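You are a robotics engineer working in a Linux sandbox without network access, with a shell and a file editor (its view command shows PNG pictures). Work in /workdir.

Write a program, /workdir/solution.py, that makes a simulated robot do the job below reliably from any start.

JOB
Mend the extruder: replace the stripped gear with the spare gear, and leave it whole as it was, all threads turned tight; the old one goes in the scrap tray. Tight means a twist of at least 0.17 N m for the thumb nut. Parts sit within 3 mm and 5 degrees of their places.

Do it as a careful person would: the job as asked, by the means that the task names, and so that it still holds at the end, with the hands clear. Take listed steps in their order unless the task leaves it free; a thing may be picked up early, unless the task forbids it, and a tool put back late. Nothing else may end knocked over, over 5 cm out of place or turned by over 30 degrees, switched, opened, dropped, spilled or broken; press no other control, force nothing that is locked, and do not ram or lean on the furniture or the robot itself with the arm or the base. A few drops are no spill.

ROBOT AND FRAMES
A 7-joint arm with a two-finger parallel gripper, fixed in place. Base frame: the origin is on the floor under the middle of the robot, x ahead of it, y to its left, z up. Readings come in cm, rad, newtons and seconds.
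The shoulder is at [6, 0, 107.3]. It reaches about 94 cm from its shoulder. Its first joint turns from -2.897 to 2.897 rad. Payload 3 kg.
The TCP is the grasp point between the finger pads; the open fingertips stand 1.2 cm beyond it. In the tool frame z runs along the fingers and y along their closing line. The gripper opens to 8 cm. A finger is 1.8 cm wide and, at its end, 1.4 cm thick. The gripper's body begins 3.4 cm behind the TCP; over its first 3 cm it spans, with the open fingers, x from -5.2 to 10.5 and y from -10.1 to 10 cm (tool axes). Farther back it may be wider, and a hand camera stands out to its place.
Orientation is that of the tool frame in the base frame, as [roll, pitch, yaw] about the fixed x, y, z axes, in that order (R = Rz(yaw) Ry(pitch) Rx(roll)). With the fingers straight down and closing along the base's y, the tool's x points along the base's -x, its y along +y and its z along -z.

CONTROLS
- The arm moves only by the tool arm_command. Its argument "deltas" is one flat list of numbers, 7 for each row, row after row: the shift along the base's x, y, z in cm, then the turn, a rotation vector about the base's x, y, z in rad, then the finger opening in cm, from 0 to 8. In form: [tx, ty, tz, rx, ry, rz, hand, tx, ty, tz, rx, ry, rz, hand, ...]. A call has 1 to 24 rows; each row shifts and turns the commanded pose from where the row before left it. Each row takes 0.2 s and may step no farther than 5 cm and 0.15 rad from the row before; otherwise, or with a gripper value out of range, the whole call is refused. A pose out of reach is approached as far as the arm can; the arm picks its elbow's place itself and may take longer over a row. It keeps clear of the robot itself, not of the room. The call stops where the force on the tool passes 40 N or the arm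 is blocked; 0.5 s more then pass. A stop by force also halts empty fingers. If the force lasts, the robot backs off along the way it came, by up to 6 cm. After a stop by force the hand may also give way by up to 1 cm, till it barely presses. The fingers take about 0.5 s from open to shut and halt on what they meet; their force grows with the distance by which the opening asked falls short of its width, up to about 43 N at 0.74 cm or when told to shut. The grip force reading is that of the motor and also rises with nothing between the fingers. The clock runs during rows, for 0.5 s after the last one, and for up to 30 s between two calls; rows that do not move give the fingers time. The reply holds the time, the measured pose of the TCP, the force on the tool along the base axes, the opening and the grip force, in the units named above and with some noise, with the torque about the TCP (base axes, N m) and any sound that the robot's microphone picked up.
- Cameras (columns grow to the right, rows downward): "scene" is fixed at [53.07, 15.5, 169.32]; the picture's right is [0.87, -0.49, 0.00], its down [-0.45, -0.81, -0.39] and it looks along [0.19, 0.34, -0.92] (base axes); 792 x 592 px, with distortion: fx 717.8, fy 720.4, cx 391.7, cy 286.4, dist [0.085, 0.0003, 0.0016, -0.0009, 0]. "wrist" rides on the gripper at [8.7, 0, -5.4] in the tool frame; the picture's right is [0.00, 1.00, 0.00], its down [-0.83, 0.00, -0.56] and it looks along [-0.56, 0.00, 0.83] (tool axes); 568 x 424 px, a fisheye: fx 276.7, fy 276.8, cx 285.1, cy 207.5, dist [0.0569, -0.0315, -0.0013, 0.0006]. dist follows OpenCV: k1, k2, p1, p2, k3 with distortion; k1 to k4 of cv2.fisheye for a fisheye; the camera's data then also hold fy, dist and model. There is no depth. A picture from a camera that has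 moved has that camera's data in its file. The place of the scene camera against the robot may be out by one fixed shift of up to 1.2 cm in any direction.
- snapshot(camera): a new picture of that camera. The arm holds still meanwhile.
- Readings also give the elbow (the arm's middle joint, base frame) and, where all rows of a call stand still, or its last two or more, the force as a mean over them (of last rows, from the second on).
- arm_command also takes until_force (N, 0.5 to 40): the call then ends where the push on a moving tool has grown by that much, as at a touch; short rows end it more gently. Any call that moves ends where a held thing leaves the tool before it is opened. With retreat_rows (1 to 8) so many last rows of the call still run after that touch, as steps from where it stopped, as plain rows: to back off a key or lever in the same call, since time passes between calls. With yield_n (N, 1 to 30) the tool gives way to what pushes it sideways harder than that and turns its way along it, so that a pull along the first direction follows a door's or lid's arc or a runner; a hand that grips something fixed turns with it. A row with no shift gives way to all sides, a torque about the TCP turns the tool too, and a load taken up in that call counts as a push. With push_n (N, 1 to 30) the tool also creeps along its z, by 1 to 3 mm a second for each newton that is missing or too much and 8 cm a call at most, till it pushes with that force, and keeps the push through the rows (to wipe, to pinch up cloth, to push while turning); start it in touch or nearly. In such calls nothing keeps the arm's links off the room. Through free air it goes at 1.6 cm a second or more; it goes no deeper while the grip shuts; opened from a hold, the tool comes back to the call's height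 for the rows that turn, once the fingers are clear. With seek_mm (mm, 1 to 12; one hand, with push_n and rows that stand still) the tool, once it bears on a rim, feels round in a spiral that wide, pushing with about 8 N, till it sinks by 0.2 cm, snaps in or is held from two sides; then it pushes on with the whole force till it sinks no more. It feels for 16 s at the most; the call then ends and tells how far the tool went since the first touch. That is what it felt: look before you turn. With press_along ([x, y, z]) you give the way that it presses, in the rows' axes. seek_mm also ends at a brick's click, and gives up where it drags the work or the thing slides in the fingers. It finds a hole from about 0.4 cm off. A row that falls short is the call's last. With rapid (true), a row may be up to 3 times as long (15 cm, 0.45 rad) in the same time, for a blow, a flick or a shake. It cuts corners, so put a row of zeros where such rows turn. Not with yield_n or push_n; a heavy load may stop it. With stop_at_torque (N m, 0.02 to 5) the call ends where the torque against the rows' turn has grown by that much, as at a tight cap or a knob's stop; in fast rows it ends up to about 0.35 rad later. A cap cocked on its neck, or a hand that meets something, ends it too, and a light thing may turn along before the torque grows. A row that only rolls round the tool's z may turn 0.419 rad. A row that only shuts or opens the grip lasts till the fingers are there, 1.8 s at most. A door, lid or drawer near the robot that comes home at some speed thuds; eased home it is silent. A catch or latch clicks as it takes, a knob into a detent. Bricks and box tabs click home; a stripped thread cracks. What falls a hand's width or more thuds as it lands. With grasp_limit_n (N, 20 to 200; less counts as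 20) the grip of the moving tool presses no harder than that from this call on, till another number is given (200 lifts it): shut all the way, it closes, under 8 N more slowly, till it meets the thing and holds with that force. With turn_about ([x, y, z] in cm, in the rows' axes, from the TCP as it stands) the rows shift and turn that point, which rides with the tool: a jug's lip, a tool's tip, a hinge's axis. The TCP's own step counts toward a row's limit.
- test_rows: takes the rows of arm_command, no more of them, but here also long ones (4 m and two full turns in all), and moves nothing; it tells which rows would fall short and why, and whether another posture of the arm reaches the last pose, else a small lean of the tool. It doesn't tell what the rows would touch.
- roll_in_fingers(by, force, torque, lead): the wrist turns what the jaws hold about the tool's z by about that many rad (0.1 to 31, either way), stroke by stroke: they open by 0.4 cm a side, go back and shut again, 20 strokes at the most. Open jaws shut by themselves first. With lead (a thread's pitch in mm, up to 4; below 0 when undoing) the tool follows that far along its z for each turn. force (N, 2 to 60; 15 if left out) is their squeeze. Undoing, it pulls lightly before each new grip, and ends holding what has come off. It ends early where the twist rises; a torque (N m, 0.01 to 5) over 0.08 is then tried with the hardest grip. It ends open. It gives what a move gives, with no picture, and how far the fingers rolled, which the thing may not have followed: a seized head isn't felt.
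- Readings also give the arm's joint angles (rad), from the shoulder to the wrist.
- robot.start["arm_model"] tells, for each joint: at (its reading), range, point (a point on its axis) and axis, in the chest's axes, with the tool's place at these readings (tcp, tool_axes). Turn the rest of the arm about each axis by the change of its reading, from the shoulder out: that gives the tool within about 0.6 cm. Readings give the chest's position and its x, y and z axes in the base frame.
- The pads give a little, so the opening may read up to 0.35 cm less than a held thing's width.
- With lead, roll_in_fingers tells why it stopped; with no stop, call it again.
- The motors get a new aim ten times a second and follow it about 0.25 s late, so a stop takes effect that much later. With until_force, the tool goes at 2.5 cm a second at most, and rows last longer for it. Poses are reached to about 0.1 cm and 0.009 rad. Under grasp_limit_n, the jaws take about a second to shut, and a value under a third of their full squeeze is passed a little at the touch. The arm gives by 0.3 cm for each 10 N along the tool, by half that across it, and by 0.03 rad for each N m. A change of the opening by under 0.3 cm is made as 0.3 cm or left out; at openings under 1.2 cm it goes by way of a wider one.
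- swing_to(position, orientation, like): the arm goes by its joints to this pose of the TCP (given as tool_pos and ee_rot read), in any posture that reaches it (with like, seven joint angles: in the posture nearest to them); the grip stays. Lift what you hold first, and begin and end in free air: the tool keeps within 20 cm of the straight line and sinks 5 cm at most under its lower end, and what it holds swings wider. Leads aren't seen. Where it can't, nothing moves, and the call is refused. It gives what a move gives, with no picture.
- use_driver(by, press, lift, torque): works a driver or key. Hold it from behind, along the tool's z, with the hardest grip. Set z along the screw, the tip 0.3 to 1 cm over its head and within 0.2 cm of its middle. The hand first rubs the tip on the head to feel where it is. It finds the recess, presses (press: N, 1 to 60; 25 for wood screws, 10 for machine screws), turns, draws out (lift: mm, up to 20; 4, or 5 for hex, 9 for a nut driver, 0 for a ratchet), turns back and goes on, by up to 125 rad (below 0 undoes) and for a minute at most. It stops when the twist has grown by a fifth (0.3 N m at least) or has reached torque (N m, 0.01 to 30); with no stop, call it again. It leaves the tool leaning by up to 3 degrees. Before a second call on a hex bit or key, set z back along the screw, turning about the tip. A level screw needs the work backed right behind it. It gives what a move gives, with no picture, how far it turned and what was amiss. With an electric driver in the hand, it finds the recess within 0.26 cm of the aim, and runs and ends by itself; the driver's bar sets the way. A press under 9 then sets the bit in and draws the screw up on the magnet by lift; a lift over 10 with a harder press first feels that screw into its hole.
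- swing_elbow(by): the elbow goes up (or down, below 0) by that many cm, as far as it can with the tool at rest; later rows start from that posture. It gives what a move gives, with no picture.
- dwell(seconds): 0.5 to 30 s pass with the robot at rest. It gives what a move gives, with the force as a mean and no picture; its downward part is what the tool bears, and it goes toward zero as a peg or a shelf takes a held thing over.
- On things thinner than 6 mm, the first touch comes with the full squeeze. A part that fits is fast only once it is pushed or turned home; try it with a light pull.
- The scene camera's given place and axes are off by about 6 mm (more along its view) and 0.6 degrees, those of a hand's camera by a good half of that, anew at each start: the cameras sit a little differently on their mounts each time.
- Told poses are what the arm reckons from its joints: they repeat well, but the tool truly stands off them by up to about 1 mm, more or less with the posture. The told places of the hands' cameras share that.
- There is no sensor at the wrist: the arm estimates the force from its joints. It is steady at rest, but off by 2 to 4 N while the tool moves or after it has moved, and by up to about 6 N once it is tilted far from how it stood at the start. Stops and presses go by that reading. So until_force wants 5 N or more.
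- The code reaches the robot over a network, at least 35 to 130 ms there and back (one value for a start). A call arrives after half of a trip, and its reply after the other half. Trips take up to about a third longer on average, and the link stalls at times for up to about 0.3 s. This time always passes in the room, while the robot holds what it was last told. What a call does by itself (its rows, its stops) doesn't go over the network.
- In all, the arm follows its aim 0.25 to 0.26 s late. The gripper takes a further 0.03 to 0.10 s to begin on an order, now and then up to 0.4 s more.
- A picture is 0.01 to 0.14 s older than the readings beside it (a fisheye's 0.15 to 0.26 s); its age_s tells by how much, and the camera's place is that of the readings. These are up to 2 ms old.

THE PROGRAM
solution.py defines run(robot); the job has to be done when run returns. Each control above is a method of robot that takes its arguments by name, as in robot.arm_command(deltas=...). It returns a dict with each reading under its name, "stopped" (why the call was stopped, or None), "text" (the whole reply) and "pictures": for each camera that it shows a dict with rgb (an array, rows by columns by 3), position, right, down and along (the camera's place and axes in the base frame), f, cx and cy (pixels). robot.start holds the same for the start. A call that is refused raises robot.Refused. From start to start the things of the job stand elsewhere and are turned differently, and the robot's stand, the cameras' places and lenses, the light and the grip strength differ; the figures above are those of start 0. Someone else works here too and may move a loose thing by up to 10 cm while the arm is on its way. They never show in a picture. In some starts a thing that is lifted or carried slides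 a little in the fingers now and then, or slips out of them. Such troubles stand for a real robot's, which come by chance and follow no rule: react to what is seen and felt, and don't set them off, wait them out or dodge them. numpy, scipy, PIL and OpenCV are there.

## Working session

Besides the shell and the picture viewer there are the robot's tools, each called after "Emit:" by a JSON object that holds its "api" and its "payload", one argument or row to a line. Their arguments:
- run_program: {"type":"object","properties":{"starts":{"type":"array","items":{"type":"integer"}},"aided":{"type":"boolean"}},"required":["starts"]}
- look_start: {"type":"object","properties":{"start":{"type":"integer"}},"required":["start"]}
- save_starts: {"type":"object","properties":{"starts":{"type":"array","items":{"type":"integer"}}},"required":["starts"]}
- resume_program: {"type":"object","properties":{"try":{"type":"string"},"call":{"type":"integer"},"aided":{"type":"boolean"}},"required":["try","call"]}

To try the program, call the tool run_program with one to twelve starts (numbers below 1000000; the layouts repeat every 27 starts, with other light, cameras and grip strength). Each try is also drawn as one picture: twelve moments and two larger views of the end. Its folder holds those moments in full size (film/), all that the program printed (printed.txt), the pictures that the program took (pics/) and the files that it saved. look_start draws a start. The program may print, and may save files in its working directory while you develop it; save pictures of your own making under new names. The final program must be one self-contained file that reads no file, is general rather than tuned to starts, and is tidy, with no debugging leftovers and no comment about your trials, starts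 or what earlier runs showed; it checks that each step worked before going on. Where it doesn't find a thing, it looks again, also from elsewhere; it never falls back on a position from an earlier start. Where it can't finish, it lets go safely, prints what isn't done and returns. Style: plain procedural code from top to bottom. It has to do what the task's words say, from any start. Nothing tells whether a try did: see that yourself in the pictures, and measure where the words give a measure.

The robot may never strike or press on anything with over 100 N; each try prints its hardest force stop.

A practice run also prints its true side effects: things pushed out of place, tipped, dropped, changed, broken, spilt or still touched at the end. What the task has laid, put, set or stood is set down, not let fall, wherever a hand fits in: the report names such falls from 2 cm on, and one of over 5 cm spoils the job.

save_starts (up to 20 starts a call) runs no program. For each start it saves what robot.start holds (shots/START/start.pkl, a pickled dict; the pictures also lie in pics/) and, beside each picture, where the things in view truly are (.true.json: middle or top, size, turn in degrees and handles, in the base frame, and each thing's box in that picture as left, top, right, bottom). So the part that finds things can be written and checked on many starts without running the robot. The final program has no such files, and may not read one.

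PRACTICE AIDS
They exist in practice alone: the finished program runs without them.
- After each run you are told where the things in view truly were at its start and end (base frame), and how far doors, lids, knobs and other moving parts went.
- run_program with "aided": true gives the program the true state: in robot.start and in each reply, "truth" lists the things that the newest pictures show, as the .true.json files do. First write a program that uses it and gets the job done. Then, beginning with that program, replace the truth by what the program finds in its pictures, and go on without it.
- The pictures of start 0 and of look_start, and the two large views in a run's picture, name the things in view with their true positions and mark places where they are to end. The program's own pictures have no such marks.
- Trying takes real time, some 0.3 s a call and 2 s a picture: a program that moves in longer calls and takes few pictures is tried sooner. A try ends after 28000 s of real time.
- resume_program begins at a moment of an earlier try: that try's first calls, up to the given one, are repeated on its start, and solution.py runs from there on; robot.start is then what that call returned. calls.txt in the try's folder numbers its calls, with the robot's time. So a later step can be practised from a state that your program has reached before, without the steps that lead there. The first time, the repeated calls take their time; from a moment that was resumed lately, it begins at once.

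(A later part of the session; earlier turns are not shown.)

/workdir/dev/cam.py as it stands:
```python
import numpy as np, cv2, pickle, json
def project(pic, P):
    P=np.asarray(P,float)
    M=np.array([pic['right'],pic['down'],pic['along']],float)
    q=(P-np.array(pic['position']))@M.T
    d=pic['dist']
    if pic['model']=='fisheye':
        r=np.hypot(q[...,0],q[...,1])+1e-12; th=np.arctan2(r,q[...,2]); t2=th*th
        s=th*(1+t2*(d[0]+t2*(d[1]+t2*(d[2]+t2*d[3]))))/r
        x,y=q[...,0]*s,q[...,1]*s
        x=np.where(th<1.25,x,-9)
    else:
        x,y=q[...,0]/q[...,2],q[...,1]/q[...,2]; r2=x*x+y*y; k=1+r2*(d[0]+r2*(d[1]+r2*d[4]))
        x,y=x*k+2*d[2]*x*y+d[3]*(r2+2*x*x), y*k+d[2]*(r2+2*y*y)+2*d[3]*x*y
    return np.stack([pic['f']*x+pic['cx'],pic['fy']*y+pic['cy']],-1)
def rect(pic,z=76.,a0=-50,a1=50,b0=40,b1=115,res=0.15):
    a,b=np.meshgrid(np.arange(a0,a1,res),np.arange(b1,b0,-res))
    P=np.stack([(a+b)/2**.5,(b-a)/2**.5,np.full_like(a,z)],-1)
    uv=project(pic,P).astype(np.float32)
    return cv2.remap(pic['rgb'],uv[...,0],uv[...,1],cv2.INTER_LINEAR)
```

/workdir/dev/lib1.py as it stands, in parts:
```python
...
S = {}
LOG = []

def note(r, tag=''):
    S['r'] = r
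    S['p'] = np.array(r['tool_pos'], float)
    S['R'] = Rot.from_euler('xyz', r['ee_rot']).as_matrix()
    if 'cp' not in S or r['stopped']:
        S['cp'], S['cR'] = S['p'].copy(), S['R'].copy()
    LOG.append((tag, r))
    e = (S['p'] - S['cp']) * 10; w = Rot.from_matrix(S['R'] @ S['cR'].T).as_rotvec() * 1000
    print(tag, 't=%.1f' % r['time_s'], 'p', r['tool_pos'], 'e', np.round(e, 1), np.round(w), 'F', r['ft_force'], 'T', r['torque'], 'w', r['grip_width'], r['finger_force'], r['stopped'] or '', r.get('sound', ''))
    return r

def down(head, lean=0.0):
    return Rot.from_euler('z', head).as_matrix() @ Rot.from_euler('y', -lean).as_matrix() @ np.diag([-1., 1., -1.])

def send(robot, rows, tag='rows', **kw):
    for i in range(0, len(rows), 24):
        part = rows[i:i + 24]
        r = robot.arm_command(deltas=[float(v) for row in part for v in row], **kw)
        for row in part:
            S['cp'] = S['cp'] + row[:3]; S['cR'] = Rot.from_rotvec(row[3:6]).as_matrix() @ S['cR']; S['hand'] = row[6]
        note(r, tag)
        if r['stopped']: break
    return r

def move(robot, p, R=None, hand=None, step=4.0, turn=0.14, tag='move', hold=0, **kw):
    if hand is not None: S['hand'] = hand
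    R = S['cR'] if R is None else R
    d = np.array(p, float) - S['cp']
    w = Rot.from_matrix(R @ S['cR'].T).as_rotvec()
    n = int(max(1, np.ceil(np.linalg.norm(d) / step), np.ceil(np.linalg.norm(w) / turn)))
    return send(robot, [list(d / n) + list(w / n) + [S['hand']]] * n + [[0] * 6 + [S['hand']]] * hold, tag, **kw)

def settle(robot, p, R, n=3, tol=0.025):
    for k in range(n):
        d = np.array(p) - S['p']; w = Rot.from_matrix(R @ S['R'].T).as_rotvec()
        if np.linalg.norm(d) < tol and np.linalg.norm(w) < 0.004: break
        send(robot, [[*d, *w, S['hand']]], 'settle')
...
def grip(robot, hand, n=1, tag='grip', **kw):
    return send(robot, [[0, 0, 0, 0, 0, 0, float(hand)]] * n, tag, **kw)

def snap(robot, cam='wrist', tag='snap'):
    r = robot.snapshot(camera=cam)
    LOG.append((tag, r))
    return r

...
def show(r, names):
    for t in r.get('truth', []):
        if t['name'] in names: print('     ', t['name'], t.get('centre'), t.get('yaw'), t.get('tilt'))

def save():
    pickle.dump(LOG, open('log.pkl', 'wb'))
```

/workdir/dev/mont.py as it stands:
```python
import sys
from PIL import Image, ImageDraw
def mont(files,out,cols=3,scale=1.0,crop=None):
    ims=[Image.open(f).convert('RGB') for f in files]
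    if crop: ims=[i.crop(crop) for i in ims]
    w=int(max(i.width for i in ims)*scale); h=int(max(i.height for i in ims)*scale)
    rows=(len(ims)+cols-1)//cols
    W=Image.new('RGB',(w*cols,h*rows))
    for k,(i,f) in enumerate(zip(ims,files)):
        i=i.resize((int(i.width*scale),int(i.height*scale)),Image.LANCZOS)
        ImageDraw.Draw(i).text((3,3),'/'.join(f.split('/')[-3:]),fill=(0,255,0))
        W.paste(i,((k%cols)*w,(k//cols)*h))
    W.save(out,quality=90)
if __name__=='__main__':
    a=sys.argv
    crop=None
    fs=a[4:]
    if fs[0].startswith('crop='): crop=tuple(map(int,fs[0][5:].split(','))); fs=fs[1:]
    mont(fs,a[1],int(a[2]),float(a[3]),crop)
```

View /workdir/pics/a.jpg

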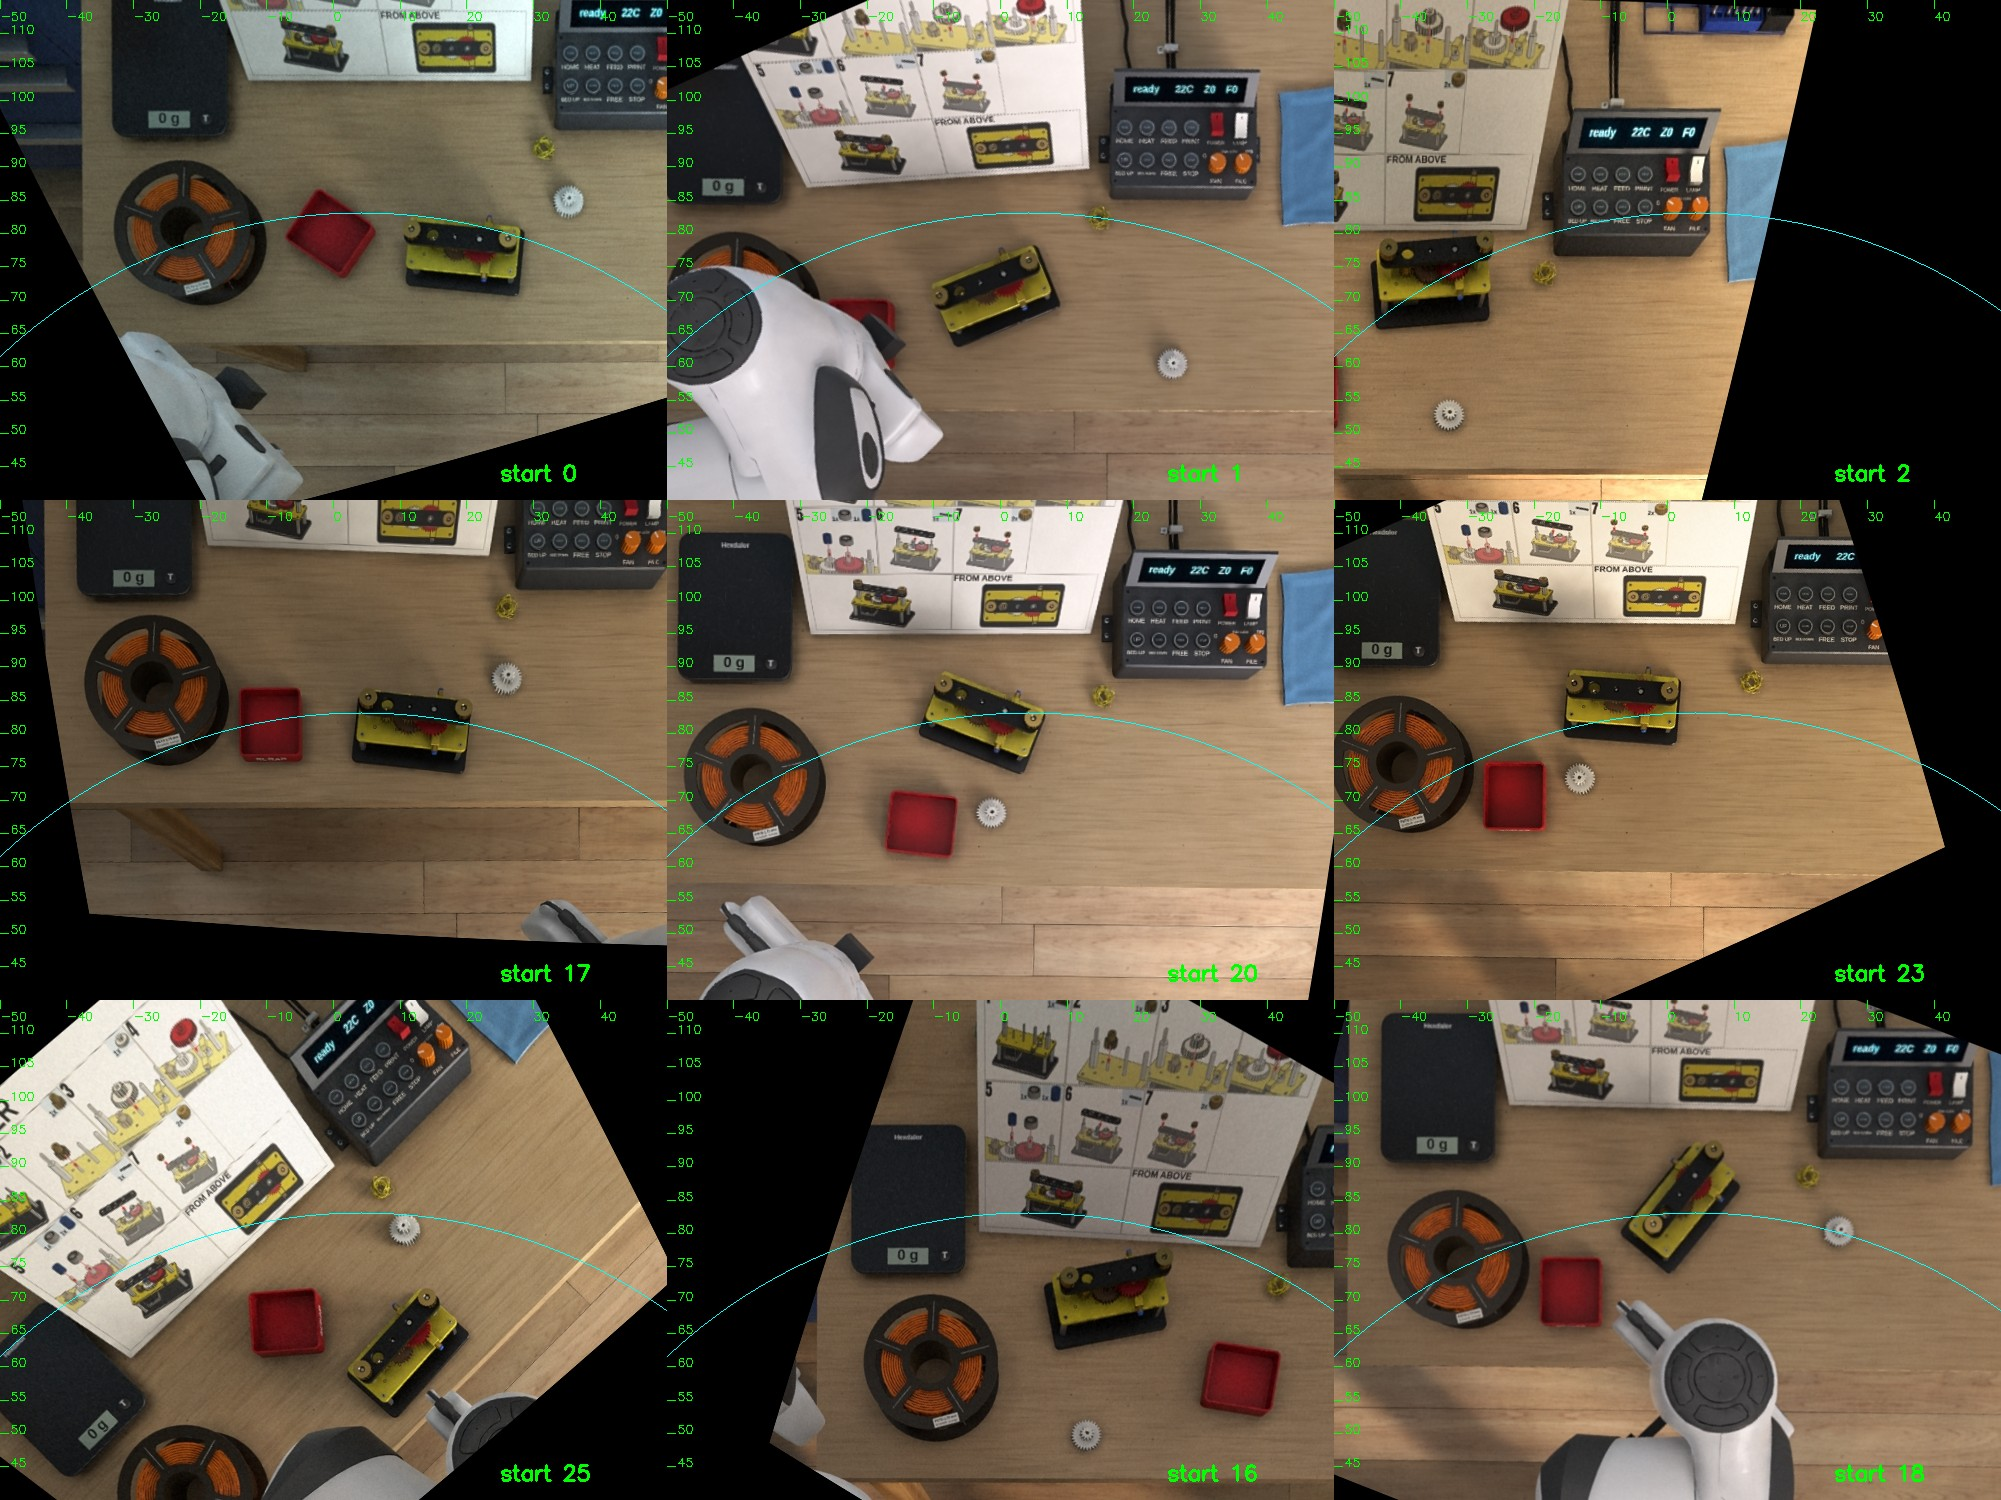

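```bash
cd /workdir/dev && python3 - <<'E'
s=open('lib1.py').read()
old=s[s.index('def send('):s.index('def move(')]
new='''def send(robot, rows, tag='rows', **kw):
    rows = np.array(rows, float)
    tot = np.cumsum(rows[:, :6], 0)
    tot = np.hstack([tot[:, :3].round(2), tot[:, 3:].round(3)])
    rows[:, :6] = np.diff(np.vstack([np.zeros(6), tot]), axis=0).round(3)
    for i in range(0, len(rows), 24):
        part = rows[i:i + 24]
        r = robot.arm_command(deltas=[float(v) for row in part for v in row], **kw)
        p0 = S['cp'].copy()
        for row in part:
            S['cp'] = S['cp'] + row[:3]; S['cR'] = Rot.from_rotvec(row[3:6]).as_matrix() @ S['cR']; S['hand'] = row[6]
        if r['stopped']:
            d = S['cp'] - p0
            if 'lies on the row' in r['stopped'] and d @ d > 1e-6:
                S['cp'] = p0 + d * ((np.array(r['tool_pos']) - p0) @ d) / (d @ d)
            else:
                S['cp'] = np.array(r['tool_pos']); S['cR'] = Rot.from_euler('xyz', r['ee_rot']).as_matrix()
        note(r, tag)
        if r['stopped']: break
    return r

'''
s=s.replace(old,new).replace("if 'cp' not in S or r['stopped']:","if 'cp' not in S:").replace("r['stopped'] or '', r.get('sound', ''))","(r['stopped'] or '')[:90], {k: v for k, v in r.items() if k not in KNOWN})")
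s=s.replace("LOG = []\n","LOG = []\nKNOWN = ['stopped', 'text', 'time_s', 'tool_pos', 'ee_rot', 'ft_force', 'torque', 'grip_width', 'finger_force', 'joint angles', 'elbow', \"joints allow a turn about the tool's z of\", 'chest position', 'chest axes', 'truth', 'pictures', 'arm_model']\n")
s+='''
def ab(a, b):
    return np.array([a + b, b - a]) / 2 ** .5
'''
open('lib1.py','w').write(s)
E
cat > e5.py <<'E'

def look(robot, p, head, names=()):
    h = np.array([np.cos(head), np.sin(head)])
    move(robot, [*(p[:2] + 3.0 * h), p[2] + 4.5], down(head)); show(snap(robot), names)

def run(robot):
  try:
    t0 = time.time()
    r = note(robot.start, 'start'); S['hand'] = r['grip_width']
    c = np.array([50.63, 49.62]); yaw = np.radians(-23)
    u = np.array([np.cos(yaw), np.sin(yaw)])
    az = np.radians(45)
    jobs = [('gear cover', 0, 86.2, 4.6, ab(21.5, 70), az, 85.1 - 76, 77.3),
            ('axle spacer', -0.8, 85.0, 3.0, ab(36, 62), az, 83.6 - 76, 0),
            ('thrust bearing', 2.5, 85.4, 3.8, ab(17.5, 58), az, 84.1 - 76, 0),
            ('drive gear', 2.5, 84.1, 6.6, ab(33, 71), az, 81.6 - 76, 0),
            ('stripped gear', -0.8, 84.0, 3.6, np.array([32.5, 59.4]), az - np.pi / 2 + np.pi, 81.6 - 76.4, 0)]
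    for name, uu, z, op, park, head, drop, _ in jobs:
        if name == 'gear cover': z = 86.4
        n = c + uu * u
        move(robot, [*S['cp'][:2], 92])
        move(robot, [*c, 92], down(yaw + np.pi / 2), hand=op); snap(robot)
        move(robot, [*n, 89], down(yaw), hand=op); snap(robot)
        move(robot, [*n, z], step=1, until_force=8); snap(robot)
        grip(robot, 0, grasp_limit_n=20); snap(robot)
        send(robot, [[0, 0, 0.15, 0, 0, 0, 0]] + [[0] * 7] * 2, 'pull')
        move(robot, [*n, 90.5], step=0.5, until_force=10); show(snap(robot), [name, 'extruder stand'])
        move(robot, [*park, 91], down(head)); snap(robot)
        move(robot, [*park, z - drop + 0.8]); snap(robot)
        move(robot, [*park, z - drop - 0.4], step=0.2, until_force=5); snap(robot)
        grip(robot, op)
        move(robot, [*park, z - drop + 3.5]); show(snap(robot), [name])
        if name != 'stripped gear':
            look(robot, np.array([*park, 77]), head)
    move(robot, [*S['cp'][:2], 92])
    for h in (0, 0.8, np.pi / 2, np.pi):
        move(robot, [*c, 90], down(yaw + h)); snap(robot)
    print('real', time.time() - t0)
  finally:
    save()
E
cat lib1.py e5.py > ../solution.py
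```

```text
(no output)
```

Emit:
{"api": "resume_program", "payload": {
  "try": "runs/006_start1",
  "call": 192,
  "aided": true
}}

```text
start 1: the program ran to its end; ended at 389 s after 122 calls; force stops 0; side effects: none; picture: runs/007_start1/film.png
truly, at the start (base frame, cm): extruder stand middle [50.6, 49.6, 81.5], turned -23.0 degrees; motor pinion middle [47.1, 51.1, 82.5], turned -23.0 degrees; spare gear middle [62.1, 24.0, 77.0], turned 65.0 degrees; drive gear middle [53.0, 48.6, 82.8], turned -23.0 degrees; gear cover middle [50.6, 49.6, 85.5], turned -23.0 degrees; thumb nut middle [44.8, 52.2, 86.6], turned -23.0 degrees; thumb nut middle [56.5, 47.1, 86.6], turned -23.0 degrees; stripped gear middle [49.9, 49.9, 82.6], turned -23.0 degrees; scrap tray top [32.5, 59.4, 76.4], turned -45.0 degrees; scrap tray middle [32.5, 59.4, 77.2], turned -45.0 degrees; orange filament spool middle [24.0, 73.5, 79.1], turned -30.0 degrees
truly, at the end (base frame, cm): extruder stand middle [50.6, 49.6, 81.5], turned -23.0 degrees; motor pinion middle [47.1, 51.1, 82.5], turned -23.0 degrees; spare gear middle [62.1, 24.0, 77.0], turned 65.0 degrees; drive gear middle [73.6, 26.8, 77.2], turned 45.0 degrees; axle spacer middle [69.4, 18.4, 76.7], turned 45.0 degrees; thrust bearing middle [53.5, 28.6, 76.4], turned 45.0 degrees; gear cover middle [64.8, 34.3, 76.4], turned 45.0 degrees; thumb nut middle [43.9, 35.9, 76.7], turned 129.0 degrees; thumb nut middle [47.4, 32.5, 76.7], turned 125.0 degrees; stripped gear middle [32.6, 59.5, 77.4], turned 135.0 degrees; scrap tray top [32.5, 59.4, 76.4], turned -45.0 degrees; tangled failed print middle [69.7, 47.0, 76.7], turned -45.0 degrees; scrap tray middle [32.5, 59.4, 77.2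], turned -45.0 degrees; bed up button middle [76.9, 49.2, 81.2], slid to -0.0 (shut 0.0, open 0.2); extruder leaflet middle [64.3, 74.4, 89.3], turned -41.0 degrees; bed down button middle [79.2, 47.0, 81.2], slid to -0.0 (shut 0.0, open 0.2)
truly, parts that move: bed up button slides from 0 (shut) to 2 (open) mm: -0 at the start, -0 to -0 on the way, -0 at the end; bed down button slides from 0 (shut) to 2 (open) mm: -0 at the start, -0 to -0 on the way, -0 at the end; home button slides from 0 (shut) to 2 (open) mm: -0 at the start, -0 to -0 on the way, -0 at the end; motors free button slides from 0 (shut) to 2 (open) mm: -0 at the start, -0 to -0 on the way, -0 at the end; heat button slides from 0 (shut) to 2 (open) mm: -0 at the start, -0 to -0 on the way, -0 at the end; stop button slides from 0 (shut) to 2 (open) mm: -0 at the start, -0 to -0 on the way, -0 at the end; kitchen scale tare button slides from 0 (shut) to 2 (open) mm: -0 at the start, -0 to -0 on the way, -0 at the end; fan dial turns from -60 (shut) to 60 (open) degrees: -60 at the start, -60 to -60 on the way, -60 at the end
.65, 49.62, 91.98] e [ 0.2 -0.  -0.2] [ 5.  1. -7.] F [0.2, -1.7, 0.9] T [0.32, 0.06, -0.03] w 3.54 0.1  {}
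move t=358.7 p [49.91, 49.95, 88.98] e [ 0.2  0.2 -0.2] [-0. -3. -5.] F [0.8, -0.4, 1.0] T [0.08, 0.08, 0.05] w 3.54 0.1  {}
move t=361.3 p [49.92, 49.93, 84.0] e [ 0.3 -0.   0. ] [-1. -4. -2.] F [0.3, -0.8, 0.6] T [0.05, 0.15, 0.16] w 3.54 0.1  {}
grip t=363.0 p [49.91, 49.93, 84.0] e [ 0.2 -0.   0. ] [-1. -4. -2.] F [0.2, -0.9, 0.6] T [0.06, 0.14, 0.16] w 2.04 20.0  {'mean force': [0.23, -0.82, 0.6]}
pull t=364.2 p [49.92, 49.94, 84.12] e [ 0.3  0.1 -0.3] [-1. -4. -2.] F [0.3, -0.8, 0.3] T [0.09, 0.04, 0.09] w 2.04 20.0  {'mean force': [0.36, -0.81, 0.28]}
move t=367.3 p [49.92, 49.92, 90.51] e [ 0.3 -0.1  0.1] [-0. -2. -2.] F [0.9, -0.2, -1.2] T [0.0, 0.06, 0.0] w 2.04 21.1  {}
      extruder stand [50.6, 49.6, 81.5] -23.0 0
      stripped gear [49.9, 49.9, 89.1] -23.0 0
move t=371.9 p [32.56, 59.39, 91.07] e [ 0.6 -0.1  0.7] [-0.  4. -9.] F [0.7, -1.3, -0.1] T [0.22, 0.01, 0.02] w 2.04 20.7  {}
move t=373.2 p [32.49, 59.38, 79.56] e [-0.1 -0.2 -0.4] [-0.  4.  1.] F [-0.3, -0.7, 0.6] T [0.11, 0.08, 0.11] w 2.04 20.7  {}
move t=375.1 p [32.56, 59.47, 78.78] e [0.6 0.7 0. ] [-0.  4.  1.] F [0.5, -0.8, 0.8] T [0.26, 0.04, 0.05] w 2.04 19.9 stopped in row 6: the force on the tool changed by as much as was asked; the commanded pos {'stopped in row 6': "the force on the tool changed by as much as was asked; the commanded pose now lies on the row's line, as far along as the tool got"}
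grip t=376.2 p [32.51, 59.39, 78.77] e [ 0.1 -0.1 -0.1] [-0.  4.  0.] F [0.3, -1.5, 0.4] T [0.24, 0.09, 0.03] w 3.64 0.0  {'mean force': [0.37, -1.27, 0.49]}
move t=376.9 p [32.53, 59.33, 82.24] e [ 0.3 -0.7 -0.6] [-0.  4.  0.] F [1.0, -0.5, 0.4] T [0.14, 0.01, 0.01] w 3.64 0.1  {}
      stripped gear [32.6, 59.5, 77.4] 135.0 0
move t=378.1 p [32.49, 59.36, 92.02] e [-0.1 -0.4  0.2] [-0.  4.  0.] F [-0.1, 0.0, 0.3] T [-0.02, 0.03, 0.03] w 3.64 0.0  {}
move t=382.7 p [50.67, 49.64, 89.97] e [ 0.4  0.2 -0.3] [ 3. -3. -5.] F [0.0, -1.7, 0.8] T [0.09, -0.12, 0.05] w 3.64 0.1  {}
move t=384.5 p [50.66, 49.66, 89.96] e [ 0.3  0.4 -0.4] [ 2. -1. -2.] F [-0.4, -0.2, 0.8] T [-0.01, -0.13, -0.04] w 3.64 0.0  {}
move t=386.3 p [50.67, 49.65, 90.0] e [ 0.4  0.3 -0. ] [ 3. -0. -4.] F [-0.3, -1.5, 0.6] T [0.26, -0.02, -0.04] w 3.64 0.1  {}
move t=389.4 p [50.58, 49.62, 90.02] e [-0.5 -0.   0.2] [-1.  0.  1.] F [-0.2, -0.9, 0.5] T [0.15, 0.03, 0.05] w 3.64 0.1  {}
real 155.88439059257507
```

```bash
cd /workdir; ls -d runs/* | tail -1; cat $(ls -d runs/* | tail -1)/printed.txt | cut -c1-200 | head -95
```

```text
runs/007_start1
start t=262.7 p [43.98, 36.0, 91.94] e [0. 0. 0.] [0. 0. 0.] F [0.6, -1.3, 0.0] T [0.27, 0.07, 0.19] w 4.02 0.2  {}
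move t=263.4 p [43.99, 36.01, 92.06] e [0.1 0.1 0.6] [-1.  1. -0.] F [-0.2, 0.5, -0.1] T [-0.11, 0.05, 0.17] w 4.02 0.1  {}
move t=264.8 p [50.7, 49.63, 92.08] e [0.7 0.1 0.8] [-2.  2.  3.] F [-0.6, 0.0, 1.8] T [0.02, -0.07, -0.02] w 4.62 0.2  {}
move t=267.8 p [50.7, 49.59, 89.05] e [ 0.7 -0.3  0.5] [ 6.  0. -3.] F [0.3, -0.2, 0.8] T [0.03, 0.01, 0.15] w 4.62 0.0  {}
move t=269.4 p [50.71, 49.61, 86.49] e [ 0.8 -0.1  0.9] [ 5.  1. -0.] F [0.7, -0.8, 1.9] T [0.12, 0.06, 0.13] w 4.62 0.0  {}
grip t=271.1 p [50.66, 49.63, 86.5] e [0.3 0.1 1. ] [ 5.  1. -0.] F [0.4, -0.9, 4.2] T [0.09, 0.02, 0.06] w 2.95 20.8  {'mean force': [0.59, -0.91, 2.41]}
pull t=272.3 p [50.68, 49.63, 86.6] e [0.5 0.1 0.5] [ 5.  1. -0.] F [0.7, -0.7, 1.2] T [0.05, -0.06, 0.04] w 2.94 20.8  {'mean force': [0.66, -0.71, 1.24]}
move t=274.4 p [50.63, 49.62, 90.54] e [ 0.  -0.   0.4] [ 5.  1. -0.] F [0.1, -1.7, -0.3] T [0.06, 0.05, 0.09] w 2.94 20.7  {}
      extruder stand [50.6, 49.6, 81.5] -23.0 0
      gear cover [50.6, 49.6, 89.5] -23.0 0
move t=276.9 p [64.78, 34.3, 91.05] e [0.8 0.1 0.5] [ 2. -1. -4.] F [0.0, -0.1, 0.7] T [-0.07, 0.02, 0.11] w 2.94 20.6  {}
move t=278.3 p [64.76, 34.29, 78.17] e [0.6 0.  0.7] [ 2. -2.  3.] F [0.7, -0.4, 1.7] T [0.09, 0.13, 0.14] w 2.94 20.2  {}
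move t=280.4 p [64.79, 34.3, 77.44] e [0.9 0.1 0. ] [ 2. -1.  3.] F [0.9, -1.7, 0.9] T [0.18, 0.01, 0.07] w 2.94 20.2 stopped in row 7: the force on the tool changed by as much as was asked; the comma
grip t=281.4 p [64.75, 34.23, 77.41] e [ 0.5 -0.6 -0.3] [ 2. -1.  3.] F [0.2, -2.0, 0.5] T [0.13, 0.07, 0.09] w 4.64 0.1  {'mean force': [0.33, -1.64, 0.92]}
move t=282.3 p [64.71, 34.33, 80.83] e [0.1 0.4 0.3] [ 1. -2.  3.] F [0.3, -0.9, 0.4] T [0.2, 0.0, 0.15] w 4.64 0.0  {}
      gear cover [64.8, 34.3, 76.4] 45.0 0
move t=283.1 p [66.9, 36.37, 81.5] e [ 0.8 -0.5  0. ] [1. 1. 3.] F [0.5, -0.9, 1.2] T [0.09, 0.01, 0.0] w 4.64 0.2  {}
move t=284.4 p [66.85, 36.35, 91.92] e [ 0.3 -0.7 -0.8] [2. 0. 3.] F [0.1, -0.8, -0.1] T [0.03, 0.04, -0.05] w 4.64 0.1  {}
move t=286.1 p [50.61, 49.59, 91.94] e [-0.2 -0.3 -0.6] [3. 0. 3.] F [1.1, -0.4, 0.8] T [-0.02, 0.12, 0.02] w 3.04 0.2  {}
move t=289.1 p [49.9, 49.9, 88.97] e [ 0.1 -0.3 -0.3] [-0. -5. -5.] F [0.5, 0.0, 0.9] T [0.1, 0.17, 0.05] w 3.04 0.1  {}
move t=291.4 p [49.93, 49.95, 84.99] e [ 0.4  0.2 -0.1] [-0. -5. -0.] F [1.0, -1.0, 1.3] T [0.08, 0.34, 0.08] w 3.04 0.0  {}
grip t=293.0 p [49.93, 49.94, 85.0] e [ 0.4  0.1 -0. ] [-0. -5. -0.] F [1.0, -1.1, 1.2] T [0.08, 0.34, 0.08] w 1.35 18.6  {'mean force': [0.99, -1.08, 1.24]}
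pull t=294.2 p [49.93, 49.93, 85.1] e [ 0.4 -0.  -0.5] [-0. -5. -0.] F [1.5, -0.9, 0.6] T [-0.04, 0.26, -0.09] w 1.35 18.6  {'mean force': [1.35, -0.87, 0.69]}
move t=296.9 p [49.91, 49.9, 90.45] e [ 0.2 -0.3 -0.5] [-0. -5. -0.] F [-0.1, -1.0, 0.5] T [0.04, 0.01, 0.12] w 1.35 18.3  {}
      extruder stand [50.6, 49.6, 81.5] -23.0 0
      axle spacer [49.9, 49.9, 89.8] -23.0 0
move t=299.6 p [69.29, 18.38, 90.98] e [-0.1 -0.  -0.2] [ 1. -1. -4.] F [0.0, -0.2, 0.8] T [-0.04, 0.02, 0.04] w 1.35 18.4  {}
move t=301.0 p [69.36, 18.39, 78.12] e [ 0.6  0.1 -0.8] [-1. -4.  3.] F [-0.7, -0.6, 0.9] T [0.01, -0.09, -0.23] w 1.35 18.9  {}
move t=303.1 p [69.41, 18.37, 77.4] e [ 1.1 -0.1  0. ] [ 1. -4.  1.] F [0.4, -0.9, 1.0] T [0.22, 0.07, 0.0] w 1.35 18.4 stopped in row 7: the force on the tool changed by as much as was asked; the com
grip t=304.1 p [69.33, 18.42, 77.38] e [ 0.3  0.4 -0.2] [ 1. -4.  1.] F [0.4, -0.4, 0.2] T [0.22, 0.1, -0.02] w 2.95 0.1  {'mean force': [0.45, -0.52, 0.32]}
move t=305.1 p [69.33, 18.39, 80.89] e [ 0.3  0.1 -0.1] [ 1. -4.  1.] F [0.0, -0.3, 1.7] T [-0.02, 0.0, 0.0] w 2.95 0.0  {}
      axle spacer [69.4, 18.4, 76.7] 45.0 0
move t=305.9 p [71.51, 20.48, 81.53] e [ 0.9 -0.3  0.3] [-1. -0.  2.] F [0.5, -0.7, 0.9] T [0.21, 0.03, 0.05] w 2.95 0.1  {}
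move t=307.1 p [71.45, 20.53, 92.01] e [0.3 0.2 0.1] [ 1. -2.  2.] F [-1.1, -1.2, 0.5] T [0.24, -0.01, 0.02] w 2.95 0.1  {}
move t=309.4 p [50.63, 49.6, 92.0] e [ 0.  -0.2  0. ] [-3.  1. -0.] F [0.2, -0.7, 1.1] T [0.05, 0.03, 0.01] w 3.74 0.1  {}
move t=312.6 p [52.98, 48.63, 88.98] e [ 0.5 -0.1 -0.2] [ 4. -5. -0.] F [0.5, -0.6, 1.1] T [0.14, 0.0, 0.14] w 3.74 0.0  {}
move t=314.7 p [52.94, 48.64, 85.4] e [ 0.1 -0.   0. ] [ 4. -5.  2.] F [0.8, -0.5, 1.2] T [0.1, 0.1, -0.02] w 3.74 0.1  {}
grip t=316.3 p [52.94, 48.63, 85.4] e [ 0.1 -0.1  0. ] [ 4. -5.  2.] F [0.7, -0.6, 1.1] T [0.1, 0.09, -0.01] w 2.13 20.1  {'mean force': [0.64, -0.59, 1.09]}
pull t=317.5 p [52.93, 48.65, 85.53] e [ 0.   0.1 -0.2] [ 4. -5.  2.] F [0.3, -0.7, 0.7] T [0.2, 0.07, 0.06] w 2.13 20.0  {'mean force': [0.31, -0.71, 0.74]}
move t=320.1 p [52.91, 48.61, 90.49] e [-0.2 -0.3 -0.1] [ 4. -5.  2.] F [-0.6, -0.7, -0.2] T [0.05, -0.02, 0.04] w 2.13 20.3  {}
      extruder stand [50.6, 49.6, 81.5] -23.0 0
      thrust bearing [53.0, 48.6, 89.7] -23.0 0
move t=322.7 p [53.37, 28.63, 91.0] e [-0.2 -0.1  0. ] [ 1. -1. -4.] F [0.1, -0.9, 0.4] T [0.14, -0.03, 0.1] w 2.13 20.0  {}
move t=324.1 p [53.47, 28.65, 78.14] e [0.8 0.1 0.4] [ 1. -3. -4.] F [0.1, -0.8, 0.4] T [0.11, -0.11, -0.05] w 2.13 20.4  {}
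move t=326.0 p [53.46, 28.62, 77.31] e [ 0.7 -0.2  0. ] [ 1. -1. -6.] F [0.3, -1.0, 0.9] T [0.22, 0.02, 0.07] w 2.13 19.8 stopped in row 7: the force on the tool changed by as much as was asked; the c
grip t=327.1 p [53.46, 28.62, 77.31] e [ 0.7 -0.2  0. ] [ 1. -1. -6.] F [0.4, -1.0, 1.0] T [0.22, 0.03, 0.07] w 3.83 0.1  {'mean force': [0.3, -0.99, 0.99]}
move t=327.8 p [53.31, 28.62, 80.76] e [-0.8 -0.2 -0.4] [ 1. -1. -6.] F [-0.1, -0.3, -0.1] T [0.03, -0.05, 0.07] w 3.83 0.0  {}
      thrust bearing [53.5, 28.6, 76.4] 45.0 0
move t=328.6 p [55.52, 30.77, 81.49] e [ 0.1  0.1 -0.1] [-1.  0. -6.] F [0.3, -0.5, 0.1] T [0.05, 0.0, -0.02] w 3.83 0.1  {}
move t=329.8 p [55.47, 30.73, 91.94] e [-0.4 -0.3 -0.6] [ 1. -1. -6.] F [0.2, -0.6, 0.1] T [0.06, 0.0, 0.02] w 3.83 0.0  {}
move t=331.4 p [50.68, 49.64, 91.96] e [ 0.5  0.2 -0.4] [-4. -0.  0.] F [1.0, -1.2, 0.6] T [0.3, 0.08, 0.1] w 6.63 0.0  {}
move t=334.4 p [52.95, 48.67, 88.96] e [ 0.2  0.3 -0.4] [ 6.  0. -9.] F [-0.5, -0.5, 0.7] T [0.11, -0.05, 0.16] w 6.63 0.2  {}
move t=337.0 p [53.0, 48.64, 84.14] e [ 0.7 -0.   0.4] [ 5.  0. -5.] F [0.3, -0.2, 1.5] T [-0.02, -0.01, 0.04] w 6.63 0.0  {}
grip t=339.0 p [53.0, 48.64, 84.1] e [ 0.7 -0.   0. ] [ 5.  0. -5.] F [0.2, -0.7, 1.4] T [0.08, 0.05, 0.06] w 5.03 20.0  {'mean force': [0.25, -0.83, 1.45]}
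pull t=340.2 p [52.96, 48.65, 84.2] e [ 0.3  0.1 -0.5] [ 5.  0. -5.] F [0.8, -0.8, 1.2] T [-0.04, 0.02, 0.03] w 5.03 20.7  {'mean force': [0.79, -0.77, 1.2]}
move t=343.4 p [52.97, 48.63, 90.44] e [ 0.4 -0.1 -0.6] [ 5.  0. -5.] F [-0.5, -0.1, -0.2] T [-0.09, 0.19, 0.0] w 5.03 20.3  {}
      extruder stand [50.6, 49.6, 81.5] -23.0 0
      drive gear [52.9, 48.6, 89.2] -23.0 0
move t=345.9 p [73.58, 26.82, 90.98] e [ 0.4 -0.5 -0.2] [ 1. -3. -7.] F [1.1, -0.8, 0.0] T [0.11, 0.28, -0.02] w 5.03 19.9  {}
move t=347.1 p [73.59, 26.85, 79.41] e [ 0.5 -0.2  1.1] [ 5. -4. -8.] F [0.0, -0.2, 1.2] T [0.09, 0.05, 0.04] w 5.03 19.9  {}
move t=349.0 p [73.62, 26.84, 78.49] e [ 0.8 -0.3  0. ] [ 4. -2.  0.] F [0.0, -1.1, 1.3] T [0.17, 0.02, 0.04] w 5.03 19.9 stopped in row 7: the force on the tool changed by as much as was asked; the c
grip t=350.1 p [73.57, 26.84, 78.48] e [ 0.3 -0.3 -0.1] [ 4. -2.  0.] F [0.1, 0.3, 0.6] T [-0.01, 0.01, 0.1] w 6.63 0.1  {'mean force': [0.13, -0.27, 0.8]}
move t=350.8 p [73.52, 26.84, 81.93] e [-0.2 -0.3 -0.7] [ 4. -2.  0.] F [0.5, 0.3, 0.3] T [0.0, 0.12, 0.07] w 6.63 0.1  {}
      drive gear [73.6, 26.8, 77.2] 45.0 0
move t=351.6 p [75.68, 28.96, 81.6] e [ 0.2 -0.3  1. ] [ 4. -2.  0.] F [1.0, -0.7, 1.5] T [0.09, -0.01, 0.02] w 6.63 0.1  {}
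move t=352.9 p [75.64, 29.02, 91.97] e [-0.2  0.3 -0.3] [ 4. -2.  0.] F [0.7, -0.8, 0.3] T [0.1, 0.26, 0.11] w 6.63 0.1  {}
move t=355.7 p [50.65, 49.62, 91.98] e [ 0.2 -0.  -0.2] [ 5.  1. -7.] F [0.2, -1.7, 0.9] T [0.32, 0.06, -0.03] w 3.54 0.1  {}
move t=358.7 p [49.91, 49.95, 88.98] e [ 0.2  0.2 -0.2] [-0. -3. -5.] F [0.8, -0.4, 1.0] T [0.08, 0.08, 0.05] w 3.54 0.1  {}
move t=361.3 p [49.92, 49.93, 84.0] e [ 0.3 -0.   0. ] [-1. -4. -2.] F [0.3, -0.8, 0.6] T [0.05, 0.15, 0.16] w 3.54 0.1  {}
grip t=363.0 p [49.91, 49.93, 84.0] e [ 0.2 -0.   0. ] [-1. -4. -2.] F [0.2, -0.9, 0.6] T [0.06, 0.14, 0.16] w 2.04 20.0  {'mean force': [0.23, -0.82, 0.6]}
pull t=364.2 p [49.92, 49.94, 84.12] e [ 0.3  0.1 -0.3] [-1. -4. -2.] F [0.3, -0.8, 0.3] T [0.09, 0.04, 0.09] w 2.04 20.0  {'mean force': [0.36, -0.81, 0.28]}
move t=367.3 p [49.92, 49.92, 90.51] e [ 0.3 -0.1  0.1] [-0. -2. -2.] F [0.9, -0.2, -1.2] T [0.0, 0.06, 0.0] w 2.04 21.1  {}
      extruder stand [50.6, 49.6, 81.5] -23.0 0
      stripped gear [49.9, 49.9, 89.1] -23.0 0
move t=371.9 p [32.56, 59.39, 91.07] e [ 0.6 -0.1  0.7] [-0.  4. -9.] F [0.7, -1.3, -0.1] T [0.22, 0.01, 0.02] w 2.04 20.7  {}
move t=373.2 p [32.49, 59.38, 79.56] e [-0.1 -0.2 -0.4] [-0.  4.  1.] F [-0.3, -0.7, 0.6] T [0.11, 0.08, 0.11] w 2.04 20.7  {}
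move t=375.1 p [32.56, 59.47, 78.78] e [0.6 0.7 0. ] [-0.  4.  1.] F [0.5, -0.8, 0.8] T [0.26, 0.04, 0.05] w 2.04 19.9 stopped in row 6: the force on the tool changed by as much as was asked; the comm
grip t=376.2 p [32.51, 59.39, 78.77] e [ 0.1 -0.1 -0.1] [-0.  4.  0.] F [0.3, -1.5, 0.4] T [0.24, 0.09, 0.03] w 3.64 0.0  {'mean force': [0.37, -1.27, 0.49]}
move t=376.9 p [32.53, 59.33, 82.24] e [ 0.3 -0.7 -0.6] [-0.  4.  0.] F [1.0, -0.5, 0.4] T [0.14, 0.01, 0.01] w 3.64 0.1  {}
      stripped gear [32.6, 59.5, 77.4] 135.0 0
move t=378.1 p [32.49, 59.36, 92.02] e [-0.1 -0.4  0.2] [-0.  4.  0.] F [-0.1, 0.0, 0.3] T [-0.02, 0.03, 0.03] w 3.64 0.0  {}
move t=382.7 p [50.67, 49.64, 89.97] e [ 0.4  0.2 -0.3] [ 3. -3. -5.] F [0.0, -1.7, 0.8] T [0.09, -0.12, 0.05] w 3.64 0.1  {}
move t=384.5 p [50.66, 49.66, 89.96] e [ 0.3  0.4 -0.4] [ 2. -1. -2.] F [-0.4, -0.2, 0.8] T [-0.01, -0.13, -0.04] w 3.64 0.0  {}
move t=386.3 p [50.67, 49.65, 90.0] e [ 0.4  0.3 -0. ] [ 3. -0. -4.] F [-0.3, -1.5, 0.6] T [0.26, -0.02, -0.04] w 3.64 0.1  {}
move t=389.4 p [50.58, 49.62, 90.02] e [-0.5 -0.   0.2] [-1.  0.  1.] F [-0.2, -0.9, 0.5] T [0.15, 0.03, 0.05] w 3.64 0.1  {}
real 155.88439059257507
```

```bash
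cd /workdir
ls runs/007_start1/pics/*wrist.png | wc -l; tail -2 runs/007_start1/calls.txt; python3 dev/mont.py pics/a.jpg 4 0.87 $(ls runs/007_start1/pics/*wrist.png | tail -54 | awk 'NR%10==3||NR%10==7||NR%10==0||NR>50' | head -20)
```

```text
53
313 389.4 s arm_command
314 389.4 s snapshot
```

View /workdir/pics/a.jpg

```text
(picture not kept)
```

```bash
cd /workdir/dev && python3 - <<'E'
s=open('lib1.py').read()
a=s.index("    print(tag, 't=%.1f'"); b=s.index("    return r\n",a)
s=s[:a]+"""    if tag != 'move' or r['stopped']:
        print(tag, '%.0f' % r['time_s'], r['tool_pos'], 'h%.2f' % np.arctan2(-S['R'][1, 0], -S['R'][0, 0]), 'F', r['ft_force'], 'Tz', r['torque'][2], 'w', r['grip_width'], (r['stopped'] or '')[:60], {k: v for k, v in r.items() if k not in KNOWN and not k.startswith(('stopped', 'mean'))} or '')
"""+s[b:]
open('lib1.py','w').write(s)
E
cat > e6.py <<'E'

def run(robot):
  try:
    t0 = time.time()
    r = note(robot.start, 'start'); S['hand'] = r['grip_width']
    c = np.array([50.63, 49.62]); yaw = np.radians(-23)
    u = np.array([np.cos(yaw), np.sin(yaw)])
    az = np.radians(45)
    jobs = [('spare gear', -0.8, 84.0, 3.6, [62.1, 24.0], az + 0.7, 5.6),
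            ('drive gear', 2.5, 84.1, 6.6, [73.6, 26.82], az + 0.05, 5.6),
            ('thrust bearing', 2.5, 85.4, 3.8, [53.47, 28.62], az, 8.1),
            ('axle spacer', -0.8, 85.0, 3.0, [69.38, 18.39], az, 7.6),
            ('gear cover', 0, 86.4, 4.6, [64.78, 34.3], az, 9.1)]
    for name, uu, z, op, park, head, drop in jobs:
        n = c + uu * u
        move(robot, [*S['cp'][:2], 92])
        move(robot, [*park, 92], down(head), hand=op)
        move(robot, [*park, z - drop + 2.5]); snap(robot)
        move(robot, [*park, z - drop], step=1, until_force=8)
        grip(robot, 0, grasp_limit_n=20); snap(robot)
        move(robot, [*park, 92])
        move(robot, [*n, 92], down(yaw))
        move(robot, [*n, 89.0 if 'gear' in name else 87.8]); show(snap(robot), [name, 'motor pinion', 'spare gear'])
        r = move(robot, [*n, z - 0.3], step=0.3, until_force=6, tag='insert')
        show(snap(robot), [name, 'motor pinion', 'spare gear'])
        for k in range(5):
            if S['p'][2] < z + 0.15: break
            move(robot, S['cp'] + [0, 0, 0.15], down(yaw + 0.045 * (k + 1)), tag='shift')
            r = move(robot, [*n, z - 0.3], step=0.2, until_force=6, tag='insert')
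            show(snap(robot), [name, 'motor pinion', 'spare gear'])
        grip(robot, op)
        move(robot, [*n, 90]); show(snap(robot), [name, 'extruder stand'])
        move(robot, [*c, 92], down(yaw + np.pi / 2)); snap(robot)
    print('real', time.time() - t0)
  finally:
    save()
E
cat lib1.py e6.py > ../solution.py
```

```text
(no output)
```

Emit:
{"api": "resume_program", "payload": {
  "try": "runs/007_start1",
  "call": 314,
  "aided": true
}}

```text
start 1: the program ran to its end; ended at 497 s after 93 calls; force stops 0; side effects: none; picture: runs/008_start1/film.png
truly, at the start (base frame, cm): extruder stand middle [50.6, 49.6, 81.5], turned -23.0 degrees; motor pinion middle [47.1, 51.1, 82.5], turned -23.0 degrees; spare gear middle [62.1, 24.0, 77.0], turned 65.0 degrees; drive gear middle [53.0, 48.6, 82.8], turned -23.0 degrees; gear cover middle [50.6, 49.6, 85.5], turned -23.0 degrees; thumb nut middle [44.8, 52.2, 86.6], turned -23.0 degrees; thumb nut middle [56.5, 47.1, 86.6], turned -23.0 degrees; stripped gear middle [49.9, 49.9, 82.6], turned -23.0 degrees; scrap tray top [32.5, 59.4, 76.4], turned -45.0 degrees; scrap tray middle [32.5, 59.4, 77.2], turned -45.0 degrees; orange filament spool middle [24.0, 73.5, 79.1], turned -30.0 degrees
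truly, at the end (base frame, cm): extruder stand middle [50.6, 49.6, 81.5], turned -23.0 degrees; motor pinion middle [47.1, 51.1, 82.5], turned -19.0 degrees; spare gear middle [49.9, 49.9, 82.6], turned -40.0 degrees; drive gear middle [53.0, 48.6, 82.8], turned -26.0 degrees; gear cover middle [50.6, 49.6, 85.5], turned -23.0 degrees; thumb nut middle [43.9, 35.9, 76.7], turned 129.0 degrees; thumb nut middle [47.4, 32.5, 76.7], turned 125.0 degrees; stripped gear middle [32.6, 59.5, 77.4], turned 135.0 degrees; scrap tray top [32.5, 59.4, 76.4], turned -45.0 degrees; tangled failed print middle [69.7, 47.0, 76.7], turned -45.0 degrees; scrap tray middle [32.5, 59.4, 77.2], turned -45.0 degrees; bed up button middle [76.9, 49.2, 81.2], slid to -0.0 (shut 0.0, open 0.2); extruder leaflet middle [64.3, 74.4, 89.3], turned -41.0 degrees; bed down button middle [79.2, 47.0, 81.2], slid to -0.0 (shut 0.0, open 0.2); home button middle [80.2, 52.5, 81.2], slid to -0.0 (shut 0.0, open 0.2); motors free button middle [81.4, 44.8, 81.2], slid to -0.0 (shut 0.0, open 0.2)
truly, parts that move: bed up button slides from 0 (shut) to 2 (open) mm: -0 at the start, -0 to -0 on the way, -0 at the end; bed down button slides from 0 (shut) to 2 (open) mm: -0 at the start, -0 to -0 on the way, -0 at the end; motors free button slides from 0 (shut) to 2 (open) mm: -0 at the start, -0 to -0 on the way, -0 at the end; home button slides from 0 (shut) to 2 (open) mm: -0 at the start, -0 to -0 on the way, -0 at the end; stop button slides from 0 (shut) to 2 (open) mm: -0 at the start, -0 to -0 on the way, -0 at the end; heat button slides from 0 (shut) to 2 (open) mm: -0 at the start, -0 to -0 on the way, -0 at the end; fan dial turns from -60 (shut) to 60 (open) degrees: -60 at the start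, -60 to -60 on the way, -60 at the end; file dial turns from -30 (shut) to 30 (open) degrees: -30 at the start, -30 to -30 on the way, -30 at the end
1.5] -23.0 0
      spare gear [49.9, 49.9, 82.6] -39.0 0
grip 422 [73.63, 26.83, 78.49] h0.83 F [0.4, -1.0, 1.0] Tz 0.14 w 5.03  
      motor pinion [47.1, 51.1, 82.5] -19.0 0
      spare gear [49.9, 49.9, 82.6] -39.0 0
      drive gear [53.0, 48.6, 87.8] -25.0 0
insert 431 [52.97, 48.63, 84.06] h-0.41 F [0.2, -1.6, 1.3] Tz 0.01 w 5.03 stopped in row 18: the force on the tool changed by as much  
      motor pinion [47.1, 51.1, 82.5] -19.0 0
      spare gear [49.9, 49.9, 82.6] -40.0 0
      drive gear [53.0, 48.6, 82.9] -25.0 0
grip 432 [52.98, 48.63, 84.05] h-0.41 F [0.5, -1.6, 1.0] Tz 0.01 w 6.63  
      extruder stand [50.6, 49.6, 81.5] -23.0 0
      drive gear [53.0, 48.6, 82.8] -26.0 0
grip 443 [53.52, 28.59, 77.3] h0.79 F [1.0, -0.4, 0.8] Tz 0.04 w 2.13  
      motor pinion [47.1, 51.1, 82.5] -19.0 0
      spare gear [49.9, 49.9, 82.6] -40.0 0
      thrust bearing [53.0, 48.6, 86.9] -23.0 0
insert 451 [52.95, 48.64, 85.41] h-0.40 F [0.6, -1.2, 0.7] Tz 0.05 w 2.13 stopped in row 10: the force on the tool changed by as much  
      motor pinion [47.1, 51.1, 82.5] -19.0 0
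      spare gear [49.9, 49.9, 82.6] -40.0 0
      thrust bearing [53.0, 48.6, 84.6] -23.0 0
grip 452 [52.95, 48.64, 85.41] h-0.40 F [0.8, -1.2, 0.2] Tz 0.06 w 3.83  
      extruder stand [50.6, 49.6, 81.5] -23.0 0
      thrust bearing [53.0, 48.6, 84.5] -23.0 0
grip 464 [69.42, 18.39, 77.36] h0.79 F [0.0, -0.7, 0.9] Tz 0.08 w 1.35  
      motor pinion [47.1, 51.1, 82.5] -19.0 0
      spare gear [49.9, 49.9, 82.6] -40.0 0
      axle spacer [49.8, 50.0, 87.1] -23.0 0
insert 472 [49.96, 49.9, 84.96] h-0.40 F [0.3, -1.4, 6.1] Tz 0.05 w 1.35  
      motor pinion [47.1, 51.1, 82.5] -19.0 0
      spare gear [49.9, 49.9, 82.6] -40.0 0
      axle spacer [49.9, 49.9, 84.3] -23.0 0
grip 474 [49.96, 49.89, 84.95] h-0.40 F [1.2, -0.4, 1.1] Tz 0.04 w 2.95  
      extruder stand [50.6, 49.6, 81.5] -23.0 0
      axle spacer [49.9, 49.9, 84.3] -23.0 0
grip 484 [64.8, 34.31, 77.25] h0.79 F [0.2, -0.8, 0.8] Tz 0.13 w 2.96  
      motor pinion [47.1, 51.1, 82.5] -19.0 0
      spare gear [49.9, 49.9, 82.6] -40.0 0
      gear cover [50.6, 49.6, 88.2] -23.0 0
insert 492 [50.67, 49.6, 86.36] h-0.40 F [-0.7, -1.9, 4.7] Tz -0.06 w 2.96  
      spare gear [49.9, 49.9, 82.6] -40.0 0
      gear cover [50.7, 49.6, 85.5] -23.0 0
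grip 493 [50.66, 49.61, 86.35] h-0.40 F [0.1, -1.0, 0.5] Tz -0.04 w 4.56  
      extruder stand [50.6, 49.6, 81.5] -23.0 0
      gear cover [50.6, 49.6, 85.5] -23.0 0
real 137.2121376991272
```

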